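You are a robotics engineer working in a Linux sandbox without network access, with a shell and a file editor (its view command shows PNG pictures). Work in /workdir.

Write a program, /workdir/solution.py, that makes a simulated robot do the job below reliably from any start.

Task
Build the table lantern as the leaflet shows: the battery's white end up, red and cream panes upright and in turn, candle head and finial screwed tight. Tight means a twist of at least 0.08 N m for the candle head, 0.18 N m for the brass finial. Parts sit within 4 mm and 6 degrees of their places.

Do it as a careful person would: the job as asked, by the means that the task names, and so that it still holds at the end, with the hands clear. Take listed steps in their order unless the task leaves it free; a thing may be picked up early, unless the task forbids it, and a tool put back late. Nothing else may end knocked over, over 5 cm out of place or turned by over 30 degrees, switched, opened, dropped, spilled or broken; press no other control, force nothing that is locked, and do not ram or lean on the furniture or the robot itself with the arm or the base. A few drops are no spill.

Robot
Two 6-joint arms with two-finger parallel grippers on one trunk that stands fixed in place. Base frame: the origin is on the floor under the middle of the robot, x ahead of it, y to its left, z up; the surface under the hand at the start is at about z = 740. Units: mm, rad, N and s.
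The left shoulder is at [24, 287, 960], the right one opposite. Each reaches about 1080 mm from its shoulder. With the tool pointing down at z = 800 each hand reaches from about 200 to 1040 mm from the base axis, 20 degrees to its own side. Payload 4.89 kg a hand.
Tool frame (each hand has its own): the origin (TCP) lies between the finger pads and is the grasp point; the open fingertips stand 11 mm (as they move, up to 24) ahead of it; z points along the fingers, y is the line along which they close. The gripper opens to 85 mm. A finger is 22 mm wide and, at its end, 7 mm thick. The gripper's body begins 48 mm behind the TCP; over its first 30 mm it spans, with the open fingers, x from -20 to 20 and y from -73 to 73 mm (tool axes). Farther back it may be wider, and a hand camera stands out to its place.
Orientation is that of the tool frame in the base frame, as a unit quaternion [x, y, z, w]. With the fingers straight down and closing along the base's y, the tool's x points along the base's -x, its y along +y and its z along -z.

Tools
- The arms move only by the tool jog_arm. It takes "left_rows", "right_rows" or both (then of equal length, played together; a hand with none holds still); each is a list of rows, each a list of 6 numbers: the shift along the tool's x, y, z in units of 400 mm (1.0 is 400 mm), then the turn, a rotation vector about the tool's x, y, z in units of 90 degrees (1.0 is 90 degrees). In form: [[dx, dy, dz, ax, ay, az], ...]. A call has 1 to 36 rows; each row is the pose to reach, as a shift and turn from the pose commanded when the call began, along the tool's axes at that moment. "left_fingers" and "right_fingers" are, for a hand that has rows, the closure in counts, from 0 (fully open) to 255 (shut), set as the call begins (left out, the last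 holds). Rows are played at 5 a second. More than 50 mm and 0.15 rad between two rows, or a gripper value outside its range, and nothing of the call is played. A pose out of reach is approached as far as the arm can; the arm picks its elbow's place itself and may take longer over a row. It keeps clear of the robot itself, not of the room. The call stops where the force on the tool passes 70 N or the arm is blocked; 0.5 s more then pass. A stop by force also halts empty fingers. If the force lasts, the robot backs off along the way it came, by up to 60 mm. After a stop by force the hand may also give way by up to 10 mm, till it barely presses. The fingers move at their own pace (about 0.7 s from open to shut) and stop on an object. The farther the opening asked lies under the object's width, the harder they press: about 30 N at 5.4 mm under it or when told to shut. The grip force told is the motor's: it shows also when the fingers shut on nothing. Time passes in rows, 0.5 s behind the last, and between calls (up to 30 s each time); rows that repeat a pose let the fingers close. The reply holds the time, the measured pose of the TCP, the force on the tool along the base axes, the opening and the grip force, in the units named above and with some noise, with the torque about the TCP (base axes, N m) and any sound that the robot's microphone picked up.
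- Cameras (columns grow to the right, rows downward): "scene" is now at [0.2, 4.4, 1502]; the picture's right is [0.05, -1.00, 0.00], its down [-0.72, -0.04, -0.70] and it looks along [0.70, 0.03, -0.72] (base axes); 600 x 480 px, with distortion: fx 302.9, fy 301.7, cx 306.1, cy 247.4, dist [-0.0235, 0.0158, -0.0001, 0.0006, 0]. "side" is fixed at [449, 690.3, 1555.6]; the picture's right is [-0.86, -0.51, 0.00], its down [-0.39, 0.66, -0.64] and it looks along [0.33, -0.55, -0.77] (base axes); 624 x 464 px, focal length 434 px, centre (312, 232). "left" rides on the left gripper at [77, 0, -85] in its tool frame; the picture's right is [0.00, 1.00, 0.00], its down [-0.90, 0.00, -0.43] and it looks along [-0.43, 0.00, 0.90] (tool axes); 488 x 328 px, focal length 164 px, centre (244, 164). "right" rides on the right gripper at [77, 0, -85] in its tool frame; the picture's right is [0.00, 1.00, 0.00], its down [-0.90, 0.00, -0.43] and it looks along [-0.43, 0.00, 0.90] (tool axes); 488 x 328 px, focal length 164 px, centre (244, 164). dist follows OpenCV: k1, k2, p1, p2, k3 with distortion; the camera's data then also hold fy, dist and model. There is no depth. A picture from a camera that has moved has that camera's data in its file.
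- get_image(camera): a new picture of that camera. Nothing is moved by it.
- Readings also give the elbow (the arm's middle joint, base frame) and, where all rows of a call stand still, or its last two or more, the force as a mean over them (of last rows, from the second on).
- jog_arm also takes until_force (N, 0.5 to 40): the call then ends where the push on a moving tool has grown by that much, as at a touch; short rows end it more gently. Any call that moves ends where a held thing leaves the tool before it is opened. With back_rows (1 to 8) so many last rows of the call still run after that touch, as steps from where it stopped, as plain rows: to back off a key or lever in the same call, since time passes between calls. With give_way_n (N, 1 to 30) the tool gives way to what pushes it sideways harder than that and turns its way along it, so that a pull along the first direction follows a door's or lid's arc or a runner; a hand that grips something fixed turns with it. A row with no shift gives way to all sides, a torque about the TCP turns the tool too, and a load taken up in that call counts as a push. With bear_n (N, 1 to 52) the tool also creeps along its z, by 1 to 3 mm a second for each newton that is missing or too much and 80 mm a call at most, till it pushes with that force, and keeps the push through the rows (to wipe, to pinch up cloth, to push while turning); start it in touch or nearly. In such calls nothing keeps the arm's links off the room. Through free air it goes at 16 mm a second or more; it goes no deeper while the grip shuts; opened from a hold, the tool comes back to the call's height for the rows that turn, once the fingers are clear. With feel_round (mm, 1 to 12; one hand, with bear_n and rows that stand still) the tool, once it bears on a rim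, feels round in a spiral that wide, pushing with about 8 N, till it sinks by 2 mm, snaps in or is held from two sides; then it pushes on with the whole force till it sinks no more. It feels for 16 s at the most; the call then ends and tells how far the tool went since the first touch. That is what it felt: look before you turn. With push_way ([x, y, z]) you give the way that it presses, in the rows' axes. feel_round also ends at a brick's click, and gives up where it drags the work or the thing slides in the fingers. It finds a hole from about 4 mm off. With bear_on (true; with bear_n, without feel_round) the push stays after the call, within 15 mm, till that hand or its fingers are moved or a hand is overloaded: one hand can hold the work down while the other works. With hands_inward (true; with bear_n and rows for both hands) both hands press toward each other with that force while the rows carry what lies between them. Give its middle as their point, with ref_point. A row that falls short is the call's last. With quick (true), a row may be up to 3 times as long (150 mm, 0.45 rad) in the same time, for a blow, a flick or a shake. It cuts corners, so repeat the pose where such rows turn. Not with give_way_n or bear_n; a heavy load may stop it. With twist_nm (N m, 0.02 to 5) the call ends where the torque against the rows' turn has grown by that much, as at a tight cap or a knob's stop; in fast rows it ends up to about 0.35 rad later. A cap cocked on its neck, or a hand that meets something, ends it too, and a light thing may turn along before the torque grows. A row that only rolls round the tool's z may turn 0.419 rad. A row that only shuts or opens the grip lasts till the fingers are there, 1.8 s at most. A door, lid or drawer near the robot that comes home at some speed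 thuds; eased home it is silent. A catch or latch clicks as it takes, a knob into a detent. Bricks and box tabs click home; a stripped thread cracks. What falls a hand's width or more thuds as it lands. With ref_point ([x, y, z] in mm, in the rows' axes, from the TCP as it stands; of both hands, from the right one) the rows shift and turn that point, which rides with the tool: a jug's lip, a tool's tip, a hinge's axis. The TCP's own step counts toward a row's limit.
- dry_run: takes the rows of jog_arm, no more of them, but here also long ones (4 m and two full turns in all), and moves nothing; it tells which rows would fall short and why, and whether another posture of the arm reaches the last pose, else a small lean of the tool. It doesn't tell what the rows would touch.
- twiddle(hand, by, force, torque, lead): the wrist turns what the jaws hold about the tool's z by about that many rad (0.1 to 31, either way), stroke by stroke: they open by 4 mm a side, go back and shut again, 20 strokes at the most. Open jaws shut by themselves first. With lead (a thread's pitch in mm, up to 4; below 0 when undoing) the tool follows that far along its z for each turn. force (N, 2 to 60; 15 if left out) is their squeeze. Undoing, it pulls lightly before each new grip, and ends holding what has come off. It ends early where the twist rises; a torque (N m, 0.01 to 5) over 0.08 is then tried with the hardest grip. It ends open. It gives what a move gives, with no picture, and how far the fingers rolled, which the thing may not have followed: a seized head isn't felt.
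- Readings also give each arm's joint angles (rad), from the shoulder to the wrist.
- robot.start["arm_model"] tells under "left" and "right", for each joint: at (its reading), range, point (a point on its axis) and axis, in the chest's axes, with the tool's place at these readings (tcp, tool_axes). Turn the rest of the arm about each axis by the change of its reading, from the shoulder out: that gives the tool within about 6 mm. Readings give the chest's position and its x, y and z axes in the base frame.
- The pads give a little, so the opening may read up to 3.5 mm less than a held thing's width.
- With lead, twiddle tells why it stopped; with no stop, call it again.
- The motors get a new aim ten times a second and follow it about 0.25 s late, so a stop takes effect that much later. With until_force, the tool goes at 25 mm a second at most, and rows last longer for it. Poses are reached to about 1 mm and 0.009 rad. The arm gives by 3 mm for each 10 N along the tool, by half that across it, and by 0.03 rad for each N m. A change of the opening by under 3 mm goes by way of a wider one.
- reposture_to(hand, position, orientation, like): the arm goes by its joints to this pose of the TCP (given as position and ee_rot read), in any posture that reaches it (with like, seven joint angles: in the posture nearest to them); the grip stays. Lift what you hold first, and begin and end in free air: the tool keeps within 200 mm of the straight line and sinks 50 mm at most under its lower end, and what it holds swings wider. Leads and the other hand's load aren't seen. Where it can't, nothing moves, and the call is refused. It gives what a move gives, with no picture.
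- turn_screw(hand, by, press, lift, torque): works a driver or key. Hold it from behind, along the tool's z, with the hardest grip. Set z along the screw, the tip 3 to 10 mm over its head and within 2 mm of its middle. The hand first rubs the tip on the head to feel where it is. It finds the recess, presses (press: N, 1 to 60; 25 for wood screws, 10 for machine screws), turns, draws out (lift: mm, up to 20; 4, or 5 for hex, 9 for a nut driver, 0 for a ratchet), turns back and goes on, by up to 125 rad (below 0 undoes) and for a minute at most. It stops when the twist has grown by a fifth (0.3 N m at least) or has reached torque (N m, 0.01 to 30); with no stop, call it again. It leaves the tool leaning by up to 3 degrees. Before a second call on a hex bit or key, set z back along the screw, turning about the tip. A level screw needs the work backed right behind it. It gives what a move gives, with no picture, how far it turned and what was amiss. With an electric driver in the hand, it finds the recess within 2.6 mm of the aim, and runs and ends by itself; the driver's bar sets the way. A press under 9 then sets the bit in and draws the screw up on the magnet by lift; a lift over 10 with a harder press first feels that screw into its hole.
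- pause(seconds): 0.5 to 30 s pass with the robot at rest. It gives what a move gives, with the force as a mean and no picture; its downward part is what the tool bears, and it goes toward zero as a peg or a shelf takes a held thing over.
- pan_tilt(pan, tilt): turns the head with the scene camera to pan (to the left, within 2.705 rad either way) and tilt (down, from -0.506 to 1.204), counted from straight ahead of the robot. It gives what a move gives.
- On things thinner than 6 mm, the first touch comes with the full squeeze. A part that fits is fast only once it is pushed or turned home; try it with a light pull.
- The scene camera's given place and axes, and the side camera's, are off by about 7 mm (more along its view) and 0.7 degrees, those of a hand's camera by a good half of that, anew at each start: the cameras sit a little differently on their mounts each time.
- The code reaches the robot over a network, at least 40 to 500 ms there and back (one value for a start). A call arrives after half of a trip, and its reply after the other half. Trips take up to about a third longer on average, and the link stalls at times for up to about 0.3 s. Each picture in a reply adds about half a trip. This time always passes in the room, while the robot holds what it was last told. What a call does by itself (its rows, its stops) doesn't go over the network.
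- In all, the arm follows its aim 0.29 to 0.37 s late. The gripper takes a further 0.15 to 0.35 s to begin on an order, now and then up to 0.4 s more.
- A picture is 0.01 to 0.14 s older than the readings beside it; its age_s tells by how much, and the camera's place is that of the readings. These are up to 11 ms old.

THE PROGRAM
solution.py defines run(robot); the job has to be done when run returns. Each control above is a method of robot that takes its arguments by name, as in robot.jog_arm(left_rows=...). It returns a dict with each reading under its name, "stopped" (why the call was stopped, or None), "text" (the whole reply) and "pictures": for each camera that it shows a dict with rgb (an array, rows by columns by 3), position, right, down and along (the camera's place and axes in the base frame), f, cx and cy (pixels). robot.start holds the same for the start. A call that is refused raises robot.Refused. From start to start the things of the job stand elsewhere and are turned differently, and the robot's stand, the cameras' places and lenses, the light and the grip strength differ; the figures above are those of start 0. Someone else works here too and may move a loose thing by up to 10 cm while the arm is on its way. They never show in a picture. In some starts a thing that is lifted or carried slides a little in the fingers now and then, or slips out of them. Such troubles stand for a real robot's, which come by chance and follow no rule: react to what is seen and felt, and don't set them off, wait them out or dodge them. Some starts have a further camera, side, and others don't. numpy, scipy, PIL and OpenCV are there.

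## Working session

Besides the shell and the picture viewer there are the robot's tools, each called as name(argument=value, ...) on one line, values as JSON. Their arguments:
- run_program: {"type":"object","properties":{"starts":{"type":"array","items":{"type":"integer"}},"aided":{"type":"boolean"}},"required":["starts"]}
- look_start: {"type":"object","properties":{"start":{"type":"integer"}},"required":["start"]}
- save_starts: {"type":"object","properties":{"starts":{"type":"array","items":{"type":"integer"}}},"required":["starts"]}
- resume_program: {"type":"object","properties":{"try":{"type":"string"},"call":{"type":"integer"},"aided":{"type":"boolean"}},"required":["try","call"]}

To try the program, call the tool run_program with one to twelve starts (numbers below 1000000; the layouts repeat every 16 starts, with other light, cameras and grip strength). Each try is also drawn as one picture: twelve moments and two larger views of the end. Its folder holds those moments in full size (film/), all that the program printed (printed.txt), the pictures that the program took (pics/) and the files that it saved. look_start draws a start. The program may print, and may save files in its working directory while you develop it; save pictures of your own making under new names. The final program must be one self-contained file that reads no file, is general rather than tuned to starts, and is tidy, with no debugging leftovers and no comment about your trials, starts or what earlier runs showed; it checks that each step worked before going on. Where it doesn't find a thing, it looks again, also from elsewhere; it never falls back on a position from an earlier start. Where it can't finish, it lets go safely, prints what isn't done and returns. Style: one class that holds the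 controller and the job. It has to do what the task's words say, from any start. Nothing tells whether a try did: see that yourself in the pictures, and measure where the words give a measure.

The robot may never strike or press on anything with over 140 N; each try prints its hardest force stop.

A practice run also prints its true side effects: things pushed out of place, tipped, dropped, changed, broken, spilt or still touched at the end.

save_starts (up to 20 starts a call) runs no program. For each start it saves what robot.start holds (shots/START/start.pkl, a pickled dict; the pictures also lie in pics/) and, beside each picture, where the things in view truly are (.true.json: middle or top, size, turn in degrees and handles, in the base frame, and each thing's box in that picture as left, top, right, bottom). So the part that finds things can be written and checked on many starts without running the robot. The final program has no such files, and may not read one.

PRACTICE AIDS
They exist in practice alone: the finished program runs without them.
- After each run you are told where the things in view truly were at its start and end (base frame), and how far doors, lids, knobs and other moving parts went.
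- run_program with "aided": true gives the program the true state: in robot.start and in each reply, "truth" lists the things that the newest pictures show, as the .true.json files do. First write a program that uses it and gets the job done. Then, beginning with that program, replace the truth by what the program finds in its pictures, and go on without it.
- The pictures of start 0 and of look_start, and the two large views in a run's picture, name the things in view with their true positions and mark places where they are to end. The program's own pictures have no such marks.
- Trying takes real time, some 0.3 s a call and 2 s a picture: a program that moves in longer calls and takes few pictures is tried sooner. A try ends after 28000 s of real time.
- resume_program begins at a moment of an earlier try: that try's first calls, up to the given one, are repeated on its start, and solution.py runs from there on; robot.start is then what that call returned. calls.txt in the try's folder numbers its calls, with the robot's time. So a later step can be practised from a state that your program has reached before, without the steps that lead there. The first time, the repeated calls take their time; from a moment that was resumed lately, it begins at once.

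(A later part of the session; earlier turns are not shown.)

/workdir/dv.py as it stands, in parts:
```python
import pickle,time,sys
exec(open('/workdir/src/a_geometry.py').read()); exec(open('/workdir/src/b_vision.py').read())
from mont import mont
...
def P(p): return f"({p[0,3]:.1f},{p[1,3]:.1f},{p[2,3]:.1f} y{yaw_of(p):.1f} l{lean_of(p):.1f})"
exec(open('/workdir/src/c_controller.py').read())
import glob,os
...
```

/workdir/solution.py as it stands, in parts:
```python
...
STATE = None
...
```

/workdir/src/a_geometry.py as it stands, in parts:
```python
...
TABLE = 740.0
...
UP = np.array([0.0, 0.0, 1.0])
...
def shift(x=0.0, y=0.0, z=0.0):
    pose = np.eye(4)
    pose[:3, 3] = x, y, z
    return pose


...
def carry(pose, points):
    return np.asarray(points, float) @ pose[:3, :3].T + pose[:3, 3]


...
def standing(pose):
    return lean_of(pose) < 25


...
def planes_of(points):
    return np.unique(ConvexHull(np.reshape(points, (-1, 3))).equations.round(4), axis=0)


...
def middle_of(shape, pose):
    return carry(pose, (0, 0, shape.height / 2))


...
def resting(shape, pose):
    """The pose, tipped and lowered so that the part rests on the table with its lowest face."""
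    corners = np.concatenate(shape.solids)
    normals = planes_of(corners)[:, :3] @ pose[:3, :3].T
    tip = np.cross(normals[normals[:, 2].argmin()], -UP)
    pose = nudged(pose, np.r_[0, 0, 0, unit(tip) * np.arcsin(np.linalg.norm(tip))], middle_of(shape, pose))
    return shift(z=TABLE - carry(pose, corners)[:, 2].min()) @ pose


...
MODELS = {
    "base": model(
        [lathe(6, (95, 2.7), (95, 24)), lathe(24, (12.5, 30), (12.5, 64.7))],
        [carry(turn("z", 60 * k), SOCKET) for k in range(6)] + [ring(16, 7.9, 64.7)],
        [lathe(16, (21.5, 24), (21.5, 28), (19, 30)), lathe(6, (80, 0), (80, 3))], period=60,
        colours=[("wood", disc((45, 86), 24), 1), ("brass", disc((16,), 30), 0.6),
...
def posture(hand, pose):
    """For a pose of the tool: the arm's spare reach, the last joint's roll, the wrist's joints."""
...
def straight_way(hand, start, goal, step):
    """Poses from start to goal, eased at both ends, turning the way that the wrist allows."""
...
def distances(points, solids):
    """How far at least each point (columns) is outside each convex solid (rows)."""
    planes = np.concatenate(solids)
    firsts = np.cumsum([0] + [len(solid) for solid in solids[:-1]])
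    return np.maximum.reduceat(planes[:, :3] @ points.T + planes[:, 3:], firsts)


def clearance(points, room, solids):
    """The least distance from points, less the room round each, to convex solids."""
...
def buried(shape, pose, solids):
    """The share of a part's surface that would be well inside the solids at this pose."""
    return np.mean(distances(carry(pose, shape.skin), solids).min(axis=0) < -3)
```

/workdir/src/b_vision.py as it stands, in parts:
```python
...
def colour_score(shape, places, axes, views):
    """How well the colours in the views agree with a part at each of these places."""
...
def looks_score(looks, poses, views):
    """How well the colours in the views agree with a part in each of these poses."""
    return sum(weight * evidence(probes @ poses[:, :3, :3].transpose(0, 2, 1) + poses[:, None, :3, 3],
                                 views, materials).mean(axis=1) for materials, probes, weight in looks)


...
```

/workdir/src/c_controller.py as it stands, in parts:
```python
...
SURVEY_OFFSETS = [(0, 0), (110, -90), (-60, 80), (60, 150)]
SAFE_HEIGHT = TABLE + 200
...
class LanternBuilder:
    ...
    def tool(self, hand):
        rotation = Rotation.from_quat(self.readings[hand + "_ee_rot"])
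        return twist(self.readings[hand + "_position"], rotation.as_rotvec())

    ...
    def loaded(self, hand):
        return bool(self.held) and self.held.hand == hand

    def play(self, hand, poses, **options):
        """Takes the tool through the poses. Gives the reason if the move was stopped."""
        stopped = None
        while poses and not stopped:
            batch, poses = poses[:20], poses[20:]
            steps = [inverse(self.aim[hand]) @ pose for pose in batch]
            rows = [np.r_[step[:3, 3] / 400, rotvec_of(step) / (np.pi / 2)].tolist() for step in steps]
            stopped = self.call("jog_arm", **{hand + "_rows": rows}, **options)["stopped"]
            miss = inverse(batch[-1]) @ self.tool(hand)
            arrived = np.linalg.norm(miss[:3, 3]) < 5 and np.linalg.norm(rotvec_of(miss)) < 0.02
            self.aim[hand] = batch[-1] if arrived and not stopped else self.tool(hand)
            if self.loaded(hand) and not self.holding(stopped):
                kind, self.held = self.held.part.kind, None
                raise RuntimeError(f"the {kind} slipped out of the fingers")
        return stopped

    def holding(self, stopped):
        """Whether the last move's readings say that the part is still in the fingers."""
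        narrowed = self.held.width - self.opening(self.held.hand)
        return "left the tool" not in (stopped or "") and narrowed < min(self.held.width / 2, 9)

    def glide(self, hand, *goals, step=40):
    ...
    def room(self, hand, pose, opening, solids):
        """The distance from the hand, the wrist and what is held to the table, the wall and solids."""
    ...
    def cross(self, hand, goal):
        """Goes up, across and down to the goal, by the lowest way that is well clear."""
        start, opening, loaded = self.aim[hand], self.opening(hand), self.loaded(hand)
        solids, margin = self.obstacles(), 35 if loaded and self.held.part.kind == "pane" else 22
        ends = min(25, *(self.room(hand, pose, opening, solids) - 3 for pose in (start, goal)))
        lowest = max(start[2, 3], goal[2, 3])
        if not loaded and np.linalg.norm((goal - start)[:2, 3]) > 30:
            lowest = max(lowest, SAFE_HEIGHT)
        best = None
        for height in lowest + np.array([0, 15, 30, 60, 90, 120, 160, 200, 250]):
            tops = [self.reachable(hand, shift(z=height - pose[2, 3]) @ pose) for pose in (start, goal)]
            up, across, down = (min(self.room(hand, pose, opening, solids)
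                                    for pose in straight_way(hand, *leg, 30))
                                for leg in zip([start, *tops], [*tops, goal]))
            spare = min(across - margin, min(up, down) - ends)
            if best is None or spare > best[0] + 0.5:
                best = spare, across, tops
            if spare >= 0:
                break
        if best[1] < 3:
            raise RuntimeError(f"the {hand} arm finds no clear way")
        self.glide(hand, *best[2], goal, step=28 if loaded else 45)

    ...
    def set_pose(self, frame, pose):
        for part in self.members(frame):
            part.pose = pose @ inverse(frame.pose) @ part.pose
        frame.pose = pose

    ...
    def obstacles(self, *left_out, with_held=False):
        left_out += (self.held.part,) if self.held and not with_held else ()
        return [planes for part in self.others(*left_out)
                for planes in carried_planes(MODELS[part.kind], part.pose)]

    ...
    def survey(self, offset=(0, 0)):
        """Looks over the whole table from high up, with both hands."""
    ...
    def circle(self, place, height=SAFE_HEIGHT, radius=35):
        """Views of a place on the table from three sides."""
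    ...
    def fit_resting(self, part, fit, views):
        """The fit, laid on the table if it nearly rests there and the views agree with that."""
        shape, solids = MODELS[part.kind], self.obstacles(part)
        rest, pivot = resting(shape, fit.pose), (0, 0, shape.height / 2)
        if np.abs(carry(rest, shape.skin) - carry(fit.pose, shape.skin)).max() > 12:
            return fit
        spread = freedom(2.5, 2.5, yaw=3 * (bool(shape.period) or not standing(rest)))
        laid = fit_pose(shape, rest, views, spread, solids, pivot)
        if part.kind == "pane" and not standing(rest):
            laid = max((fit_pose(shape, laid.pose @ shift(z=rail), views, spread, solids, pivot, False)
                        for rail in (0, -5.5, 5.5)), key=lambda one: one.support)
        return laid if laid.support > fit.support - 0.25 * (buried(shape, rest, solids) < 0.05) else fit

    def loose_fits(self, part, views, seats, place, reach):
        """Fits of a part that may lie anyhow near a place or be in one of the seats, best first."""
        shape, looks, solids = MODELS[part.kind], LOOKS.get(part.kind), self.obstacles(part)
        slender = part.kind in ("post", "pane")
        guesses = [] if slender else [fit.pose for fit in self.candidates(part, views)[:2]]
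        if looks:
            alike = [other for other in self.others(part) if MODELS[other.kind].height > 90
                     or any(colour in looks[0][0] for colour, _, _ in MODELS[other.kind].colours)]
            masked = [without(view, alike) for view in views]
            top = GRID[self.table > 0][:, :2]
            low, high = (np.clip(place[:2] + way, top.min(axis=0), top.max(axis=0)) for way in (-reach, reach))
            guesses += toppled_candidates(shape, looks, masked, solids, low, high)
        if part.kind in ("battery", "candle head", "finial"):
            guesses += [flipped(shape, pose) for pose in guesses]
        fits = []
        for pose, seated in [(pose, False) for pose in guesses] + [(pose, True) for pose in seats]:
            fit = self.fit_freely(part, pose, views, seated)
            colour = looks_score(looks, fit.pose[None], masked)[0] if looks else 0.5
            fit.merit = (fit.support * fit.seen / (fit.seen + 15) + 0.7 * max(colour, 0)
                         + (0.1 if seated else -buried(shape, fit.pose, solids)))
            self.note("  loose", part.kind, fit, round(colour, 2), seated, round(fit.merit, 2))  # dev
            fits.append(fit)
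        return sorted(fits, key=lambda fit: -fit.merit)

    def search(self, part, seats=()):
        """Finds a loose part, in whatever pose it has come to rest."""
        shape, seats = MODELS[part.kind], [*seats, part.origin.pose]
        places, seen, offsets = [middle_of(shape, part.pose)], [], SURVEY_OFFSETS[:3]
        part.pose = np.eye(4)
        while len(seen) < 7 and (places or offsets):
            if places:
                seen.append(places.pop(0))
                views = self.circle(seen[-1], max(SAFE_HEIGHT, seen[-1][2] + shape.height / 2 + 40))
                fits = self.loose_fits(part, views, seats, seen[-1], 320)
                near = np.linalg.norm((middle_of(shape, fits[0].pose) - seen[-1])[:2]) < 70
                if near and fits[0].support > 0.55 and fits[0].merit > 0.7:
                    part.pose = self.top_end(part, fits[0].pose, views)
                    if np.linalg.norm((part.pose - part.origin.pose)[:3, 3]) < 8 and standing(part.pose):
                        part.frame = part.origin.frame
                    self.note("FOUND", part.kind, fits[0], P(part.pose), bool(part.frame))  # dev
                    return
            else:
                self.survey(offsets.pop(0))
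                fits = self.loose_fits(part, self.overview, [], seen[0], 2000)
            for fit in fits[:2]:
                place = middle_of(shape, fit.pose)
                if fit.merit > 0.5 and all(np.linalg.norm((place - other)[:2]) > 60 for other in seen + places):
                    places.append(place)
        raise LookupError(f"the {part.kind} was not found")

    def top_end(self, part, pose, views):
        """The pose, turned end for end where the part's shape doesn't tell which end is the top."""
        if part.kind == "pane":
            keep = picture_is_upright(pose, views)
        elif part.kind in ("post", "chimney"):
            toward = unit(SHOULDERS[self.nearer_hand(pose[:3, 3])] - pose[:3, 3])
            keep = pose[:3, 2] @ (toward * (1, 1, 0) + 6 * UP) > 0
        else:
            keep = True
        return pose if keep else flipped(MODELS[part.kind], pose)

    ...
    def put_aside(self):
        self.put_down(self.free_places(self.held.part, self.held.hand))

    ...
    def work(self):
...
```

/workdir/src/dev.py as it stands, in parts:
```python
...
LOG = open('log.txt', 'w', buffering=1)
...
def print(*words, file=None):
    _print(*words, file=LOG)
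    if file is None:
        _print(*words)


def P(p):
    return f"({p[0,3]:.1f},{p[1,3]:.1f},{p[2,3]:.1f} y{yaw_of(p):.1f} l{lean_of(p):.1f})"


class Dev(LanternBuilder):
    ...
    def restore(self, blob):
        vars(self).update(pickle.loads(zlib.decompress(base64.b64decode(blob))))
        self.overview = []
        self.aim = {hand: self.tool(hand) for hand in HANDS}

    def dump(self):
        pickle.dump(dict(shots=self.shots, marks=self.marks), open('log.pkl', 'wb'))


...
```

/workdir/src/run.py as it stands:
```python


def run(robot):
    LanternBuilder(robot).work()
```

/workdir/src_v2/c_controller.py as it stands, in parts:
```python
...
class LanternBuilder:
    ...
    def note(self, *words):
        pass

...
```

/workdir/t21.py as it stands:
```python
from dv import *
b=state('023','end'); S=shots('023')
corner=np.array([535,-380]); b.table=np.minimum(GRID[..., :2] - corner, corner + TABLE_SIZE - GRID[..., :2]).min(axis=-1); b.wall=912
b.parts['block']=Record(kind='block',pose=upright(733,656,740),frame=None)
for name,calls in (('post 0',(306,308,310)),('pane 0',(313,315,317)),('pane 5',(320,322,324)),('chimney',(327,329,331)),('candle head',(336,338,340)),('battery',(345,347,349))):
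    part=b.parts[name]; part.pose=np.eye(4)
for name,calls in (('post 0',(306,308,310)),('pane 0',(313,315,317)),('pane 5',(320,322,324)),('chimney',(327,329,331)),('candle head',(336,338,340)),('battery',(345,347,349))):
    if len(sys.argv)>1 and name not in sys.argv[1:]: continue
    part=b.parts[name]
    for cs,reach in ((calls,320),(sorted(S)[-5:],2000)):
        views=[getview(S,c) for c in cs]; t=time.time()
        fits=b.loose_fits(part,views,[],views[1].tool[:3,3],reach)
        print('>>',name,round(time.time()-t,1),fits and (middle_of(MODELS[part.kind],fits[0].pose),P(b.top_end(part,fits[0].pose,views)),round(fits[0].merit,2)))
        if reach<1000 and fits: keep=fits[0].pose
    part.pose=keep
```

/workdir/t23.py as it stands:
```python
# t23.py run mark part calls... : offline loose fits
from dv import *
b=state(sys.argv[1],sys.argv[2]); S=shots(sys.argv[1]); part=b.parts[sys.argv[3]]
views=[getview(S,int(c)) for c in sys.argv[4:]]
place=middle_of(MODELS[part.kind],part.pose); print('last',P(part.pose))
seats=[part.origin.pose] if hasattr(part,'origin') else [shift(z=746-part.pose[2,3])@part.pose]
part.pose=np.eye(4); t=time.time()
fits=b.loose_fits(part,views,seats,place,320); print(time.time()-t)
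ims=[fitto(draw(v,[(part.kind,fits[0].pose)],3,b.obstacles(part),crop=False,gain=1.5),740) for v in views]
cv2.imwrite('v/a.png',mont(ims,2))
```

View /workdir/v/a.png

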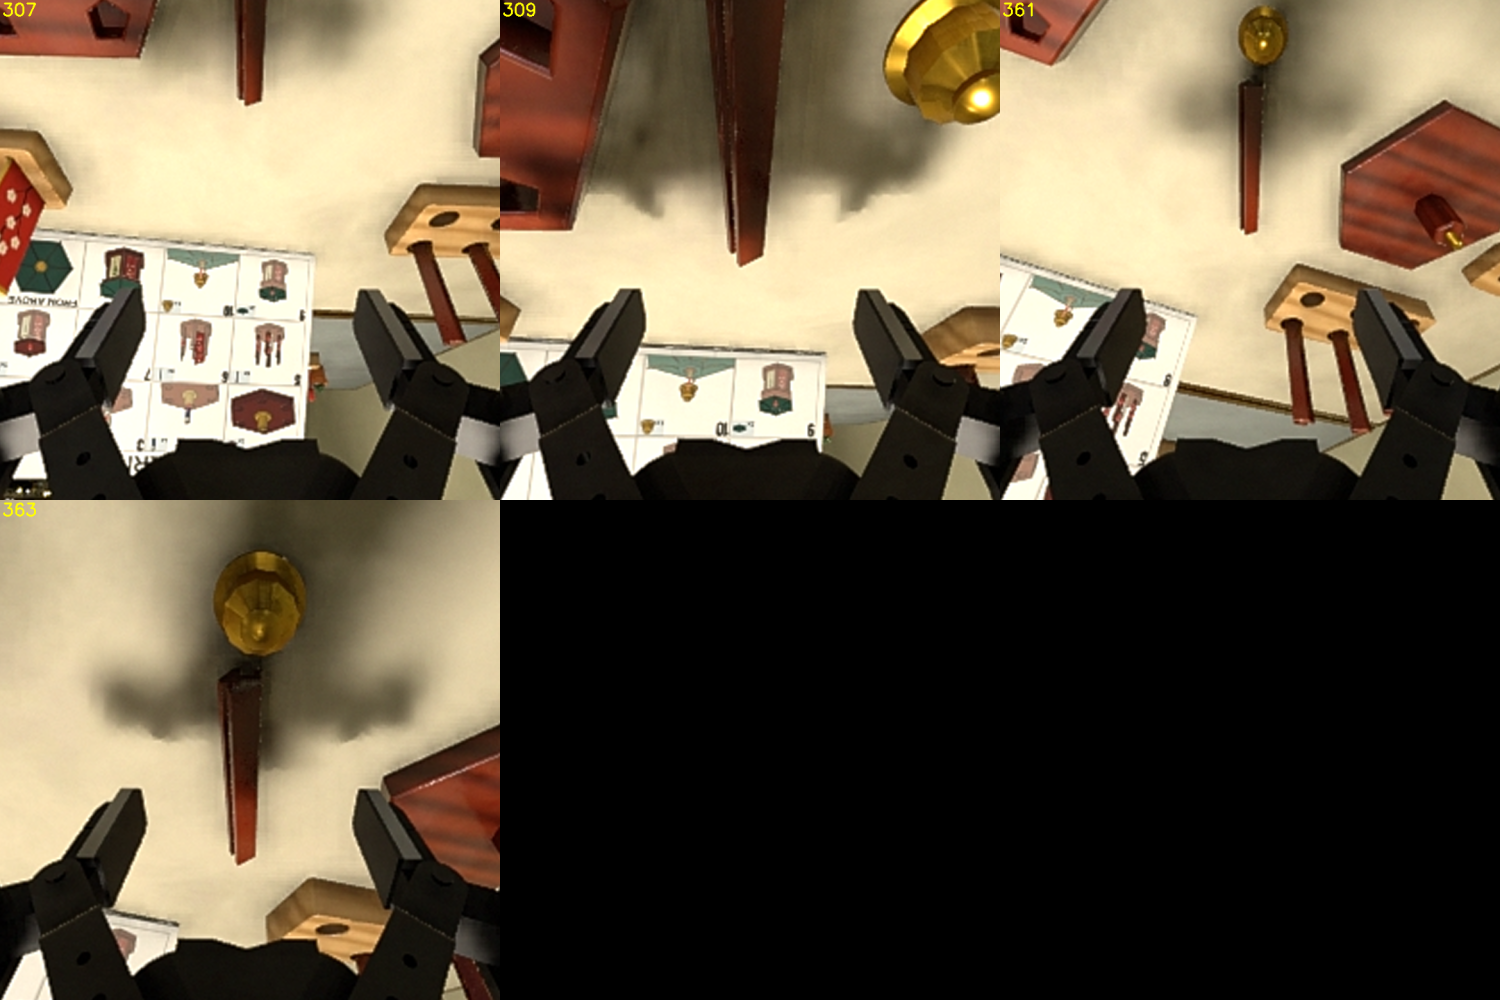

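```bash
cd /workdir; cp -r src src_v3; python3 - <<'EOF'
g=open('src/a_geometry.py').read()
g=g.replace('''    """The pose, tipped and lowered so that the part rests on the table with its lowest face."""
    corners = np.concatenate(shape.solids)
    normals = planes_of(corners)[:, :3] @ pose[:3, :3].T
''','''    """The pose, tipped and lowered so that the part rests on the table on a face that can bear it."""
    corners, centre = np.concatenate(shape.solids), shape.skin.mean(axis=0)
    faces = planes_of(corners)
    feet = centre - faces[:, :3] * (faces[:, :3] @ centre + faces[:, 3])[:, None]
    normals = faces[distances(feet, [faces])[0] < 0.05, :3] @ pose[:3, :3].T
''')
open('src/a_geometry.py','w').write(g)
s=open('src/c_controller.py').read()
def rep(a,b):
    global s
    assert s.count(a)==1,(s.count(a),a)
    s=s.replace(a,b)
rep('''        """The fit, laid on the table if it nearly rests there and the views agree with that."""
        shape, solids = MODELS[part.kind], self.obstacles(part)
        rest, pivot = resting(shape, fit.pose), (0, 0, shape.height / 2)
        if np.abs(carry(rest, shape.skin) - carry(fit.pose, shape.skin)).max() > 12:
            return fit
''','''        """The fit, laid on the table unless it is better as it leans on something."""
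        shape, solids = MODELS[part.kind], self.obstacles(part)
        rest, pivot = resting(shape, fit.pose), (0, 0, shape.height / 2)
        skin = carry(fit.pose, shape.skin)
        propped = clearance(skin, 0, solids) < 8 and skin[:, 2].min() > TABLE - 4
''')
rep('''        return laid if laid.support > fit.support - 0.25 * (buried(shape, rest, solids) < 0.05) else fit
''','''        margin = 0.15 if buried(shape, laid.pose, solids) < 0.05 else -0.1
        return fit if propped and fit.support > laid.support + margin else laid
''')
rep('''            colour = looks_score(looks, fit.pose[None], masked)[0] if looks else 0.5
            fit.merit = (fit.support * fit.seen / (fit.seen + 15) + 0.7 * max(colour, 0)
''','''            colour = looks_score(looks, fit.pose[None], masked)[0] if looks else 0.5
            if looks and standing(fit.pose) and not slender:
                colour = max(colour, colour_score(shape, fit.pose[None, :3, 3], fit.pose, masked)[0])
            fit.merit = (fit.support * fit.seen / (fit.seen + 15) + 0.7 * np.clip(colour, 0, 0.6)
''')
a=s.index("    def search(self"); b=s.index("    def top_end(")
s=s[:a]+'''    def search(self, part, seats=()):
        """Finds a loose part, in whatever pose it has come to rest."""
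        shape, seats = MODELS[part.kind], [*seats, part.origin.pose]
        places, seen, offsets = [middle_of(shape, part.pose)], [], SURVEY_OFFSETS[:3]
        part.pose, best = shift(*places[0][:2]), Record(merit=0.5, pose=None)
        while best.merit < 0.72 and len(seen) < 7 and (places or offsets):
            if places:
                seen.append(places.pop(0))
                views = self.circle(seen[-1], max(SAFE_HEIGHT, seen[-1][2] + shape.height / 2 + 40))
                fits = self.loose_fits(part, views, seats, seen[-1], 320)
                near = np.linalg.norm((middle_of(shape, fits[0].pose) - seen[-1])[:2]) < 70
                if near and fits[0].support > 0.55 and fits[0].merit > best.merit:
                    best = Record(merit=fits[0].merit, pose=self.top_end(part, fits[0].pose, views))
            else:
                self.survey(offsets.pop(0))
                fits = self.loose_fits(part, self.overview, [], seen[0], 2000)
            for fit in fits[:2]:
                place = middle_of(shape, fit.pose)
                if fit.merit > 0.5 and all(np.linalg.norm((place - other)[:2]) > 60 for other in seen + places):
                    places.append(place)
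        if best.pose is None:
            raise LookupError(f"the {part.kind} was not found")
        part.pose = best.pose
        if np.linalg.norm((part.pose - part.origin.pose)[:3, 3]) < 8 and standing(part.pose):
            part.frame = part.origin.frame
        self.note("FOUND", part.kind, P(part.pose), middle_of(shape, part.pose), round(best.merit, 2), bool(part.frame))  # dev

'''+s[b:]
rep('''            up, across, down = (min(self.room(hand, pose, opening, solids)
                                    for pose in straight_way(hand, *leg, 30))
                                for leg in zip([start, *tops], [*tops, goal]))
            spare = min(across - margin, min(up, down) - ends)
            if best is None or spare > best[0] + 0.5:
                best = spare, across, tops
''','''            bulge = max(posture(hand, pose).joints[:, 1].max()
                        for pose in straight_way(hand, *tops, 30)) - (self.wall - 74)
            if bulge > 0:
                tops[1:1] = [shift(y=-bulge - 10) @ pose for pose in tops]
            up, *across, down = (min(self.room(hand, pose, opening, solids)
                                     for pose in straight_way(hand, *leg, 30))
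                                 for leg in zip([start, *tops], [*tops, goal]))
            spare = min(min(across) - margin, min(up, down) - ends)
            if best is None or spare > best[0] + 0.5:
                best = spare, min(across), tops
''')
rep('''                raise RuntimeError(f"the {kind} slipped out of the fingers")
        return stopped
''','''                raise RuntimeError(f"the {kind} slipped out of the fingers")
            if poses and not arrived and not stopped:
                self.note("  SHORT", P(batch[-1]), P(self.aim[hand]), self.readings[hand + "_joint angles"])  # dev
                if np.linalg.norm(miss[:3, 3]) > 40:
                    raise RuntimeError(f"the {hand} arm does not follow")
                poses = straight_way(hand, self.aim[hand], poses[0], 30) + poses[1:]
        return stopped
''')
open('src/c_controller.py','w').write(s)
EOF
cat > s7.py <<'EOF'
class Dropper(Dev):
    doomed = False

    def set_in(self, seat):
        name = self.name(self.held.part)
        self.doomed = name in self.victims
        self.victims.discard(name)
        return Dev.set_in(self, seat)

    def glide(self, hand, *goals, step=40):
        if not (self.doomed and self.loaded(hand) and len(goals) >= 3):
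            return Dev.glide(self, hand, *goals, step=step)
        self.doomed = False
        poses = [self.aim[hand]]
        for goal in goals:
            poses += straight_way(hand, poses[-1], goal, step)
        cut = int(self.rng.integers(1, len(poses) - 2))
        self.play(hand, poses[1:cut])
        held, self.held = self.held, None
        self.note("DROP", self.name(held.part), cut, len(poses), P(held.part.pose))
        self.play(hand, (poses[cut:] + poses[-1:] * 6)[:7], **{hand + "_fingers": int(255 * (1 - (held.width + 7) / 85.5))})
        self.set_pose(held.part, self.tool(hand) @ held.pose)
        raise RuntimeError(f"the {held.part.kind} was dropped on purpose")

    def persist(self, step, part, place):
        try:
            Dev.persist(self, step, part, place)
        except (RuntimeError, LookupError) as trouble:
            if step != self.install or part.kind in ("crown", "roof", "finial"):
                raise
            print("GAVE UP", self.name(part), trouble)
            if self.held:
                self.put_aside()


def run(robot):
    b = Dropper(robot)
    b.rng = np.random.default_rng(int(abs(robot.start["left_position"][0] * 10 + robot.start["right_position"][1] * 100)))
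    b.victims = VICTIMS(b.rng)
    if STATE:
        b.restore(STATE)
    try:
        b.work()
        print('DONE', b.calls, 'cpu', round(time.process_time()))
    except Exception:
        print(traceback.format_exc(), file=LOG); print('FAILED', b.calls, traceback.format_exc().strip().split('\n')[-1])
    b.dump()


def VICTIMS(rng):
    return {f"post {rng.integers(2, 6)}", f"pane {rng.integers(3)}", f"pane {rng.integers(3, 6)}",
            ("crown", "roof")[rng.integers(2)], ("finial", "candle head")[rng.integers(2)]}
EOF
export OMP_NUM_THREADS=1 OPENBLAS_NUM_THREADS=1; python3 t23.py 025_start34 'mishap 583' finial 587 589 591 | grep -v cand; python3 t23.py 025_start36 'mishap 192' chimney 264 266 268 2>&1| grep -v cand;  python3 t21.py 'candle head' battery | grep -v cand
```

```text
last (845.0,273.1,740.0 y60.0 l0.0)
  loose finial (845.2,273.3,740.0 y-0.0 l0.0) s0.78 n172 0.95 False 1.14
  loose finial (836.2,274.6,762.4 y-23.2 l127.4) s0.52 n124 0.68 False 0.89
  loose finial (847.7,281.5,762.4 y61.6 l127.4) s0.46 n124 0.62 False 0.83
  loose finial (849.9,270.4,762.4 y14.8 l127.4) s0.51 n124 0.63 False 0.88
  loose finial (847.2,273.1,775.0 y-180.0 l180.0) s0.48 n102 0.26 False 0.6
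  loose finial (845.2,273.3,740.0 y145.5 l0.0) s0.79 n170 0.98 False 1.14
  loose finial (845.2,273.4,740.0 y-122.9 l0.0) s0.78 n171 0.95 False 1.14
  loose finial (845.3,273.2,740.0 y-149.4 l0.0) s0.79 n170 0.99 False 1.15
  loose finial (680.5,118.4,740.0 y-0.0 l2.5) s0.17 n1 -0.0 True 0.11
7.428607702255249
last (592.4,198.2,892.6 y-0.5 l0.2)
  loose chimney (604.4,285.2,740.0 y0.0 l0.0) s0.72 n162 0.45 False 0.97
  loose chimney (919.9,314.2,766.3 y-95.6 l90.0) s0.11 n99 0.27 False 0.29
  loose chimney (802.5,244.5,766.3 y-166.3 l90.0) s0.05 n134 -0.03 False 0.05
  loose chimney (950.2,256.4,766.3 y-169.3 l90.0) s0.06 n132 0.01 False 0.07
  loose chimney (590.6,204.1,740.0 y-0.0 l2.4) s0.16 n155 0.03 True 0.26
5.667315483093262
  loose battery (584.0,179.7,740.0 y-0.0 l0.0) s0.93 n115 0.33 False 1.05
  loose battery (584.0,179.8,740.0 y-39.9 l0.0) s0.94 n114 0.33 False 1.06
  loose battery (601.4,207.8,746.9 y58.9 l90.0) s0.36 n116 0.14 False 0.42
  loose battery (623.5,193.9,746.9 y19.1 l90.0) s0.39 n115 -0.05 False 0.34
  loose battery (583.9,179.8,788.0 y-179.9 l180.0) s0.89 n113 -0.04 False 0.79
  loose battery (583.9,179.8,788.0 y140.1 l180.0) s0.88 n112 -0.04 False 0.78
  loose battery (572.0,155.7,746.9 y62.6 l90.0) s0.36 n116 0.07 False 0.37
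  loose battery (557.2,174.1,746.9 y-171.1 l90.0) s0.36 n114 0.14 False 0.42
>> battery 5.0 (array([583.96, 179.76, 764.  ]), '(584.0,179.8,740.0 y-39.9 l0.0)', np.float64(1.06))
  loose battery (583.6,179.8,740.0 y0.0 l0.0) s0.90 n188 0.61 False 1.26
  loose battery (583.6,179.9,788.0 y-179.9 l180.0) s0.90 n186 -0.0 False 0.83
>> battery 5.1 (array([583.57, 179.81, 764.  ]), '(583.6,179.8,740.0 y0.0 l0.0)', np.float64(1.26))
```

```bash
cd /workdir; ls; wc -l src/*; cat build.py; cat s7.py
```

```text
build.py
c1.py
cal0.py
cal1.py
crop.py
dv.py
ev.py
full.py
lens0.pkl
lg.py
lib0.py
lib1.py
m1.py
m2.py
m3.py
m4.py
mont.py
mount0_left.npy
mount0_right.npy
pics
runs
s1.py
s2.py
s3.py
s4.py
s5.py
s5a.py
s6.py
s7.py
shots
show.py
solution.py
src
src_v1
src_v2
src_v3
start0
sv.py
sx.py
t1.py
t10.py
t11.py
t12.py
t13.py
t14.py
t15.py
t16.py
t17.py
t18.py
t19.py
t2.py
t20.py
t21.py
t22.py
t23.py
t24.py
t25.py
t26.py
t3.py
t4.py
t5.py
t6.py
t7.py
t8.py
t9.py
truth.py
v
vis0.py
   438 src/a_geometry.py
   381 src/b_vision.py
  1046 src/c_controller.py
    92 src/dev.py
     4 src/run.py
  1961 total
import sys,pickle
# usage: build.py script.py [run mark]
src=''.join(open(f'src/{n}.py').read() for n in ('a_geometry','b_vision','c_controller'))
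if sys.argv[1]=='final':
    src=''.join(l for l in src.splitlines(True) if not l.rstrip().endswith('# dev'))
    open('solution.py','w').write(src+open('src/run.py').read()); sys.exit()
state=None
if len(sys.argv)>2:
    call,state=pickle.load(open(f'runs/{sys.argv[2]}/log.pkl','rb'))['marks'][sys.argv[3]]; print('resume at call',call)
open('solution.py','w').write(src+open('src/dev.py').read()+f'\n\nSTATE = {state!r}\n\n\n'+open(sys.argv[1]).read())
class Dropper(Dev):
    doomed = False

    def set_in(self, seat):
        name = self.name(self.held.part)
        self.doomed = name in self.victims
        self.victims.discard(name)
        return Dev.set_in(self, seat)

    def glide(self, hand, *goals, step=40):
        if not (self.doomed and self.loaded(hand) and len(goals) >= 3):
            return Dev.glide(self, hand, *goals, step=step)
        self.doomed = False
        poses = [self.aim[hand]]
        for goal in goals:
            poses += straight_way(hand, poses[-1], goal, step)
        cut = int(self.rng.integers(1, len(poses) - 2))
        self.play(hand, poses[1:cut])
        held, self.held = self.held, None
        self.note("DROP", self.name(held.part), cut, len(poses), P(held.part.pose))
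        self.play(hand, (poses[cut:] + poses[-1:] * 6)[:7], **{hand + "_fingers": int(255 * (1 - (held.width + 7) / 85.5))})
        self.set_pose(held.part, self.tool(hand) @ held.pose)
        raise RuntimeError(f"the {held.part.kind} was dropped on purpose")

    def persist(self, step, part, place):
        try:
            Dev.persist(self, step, part, place)
        except (RuntimeError, LookupError) as trouble:
            if step != self.install or part.kind in ("crown", "roof", "finial"):
                raise
            print("GAVE UP", self.name(part), trouble)
            if self.held:
                self.put_aside()


def run(robot):
    b = Dropper(robot)
    b.rng = np.random.default_rng(int(abs(robot.start["left_position"][0] * 10 + robot.start["right_position"][1] * 100)))
    b.victims = VICTIMS(b.rng)
    if STATE:
        b.restore(STATE)
    try:
        b.work()
        print('DONE', b.calls, 'cpu', round(time.process_time()))
    except Exception:
        print(traceback.format_exc(), file=LOG); print('FAILED', b.calls, traceback.format_exc().strip().split('\n')[-1])
    b.dump()


def VICTIMS(rng):
    return {f"post {rng.integers(2, 6)}", f"pane {rng.integers(3)}", f"pane {rng.integers(3, 6)}",
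            ("crown", "roof")[rng.integers(2)], ("finial", "candle head")[rng.integers(2)]}
```

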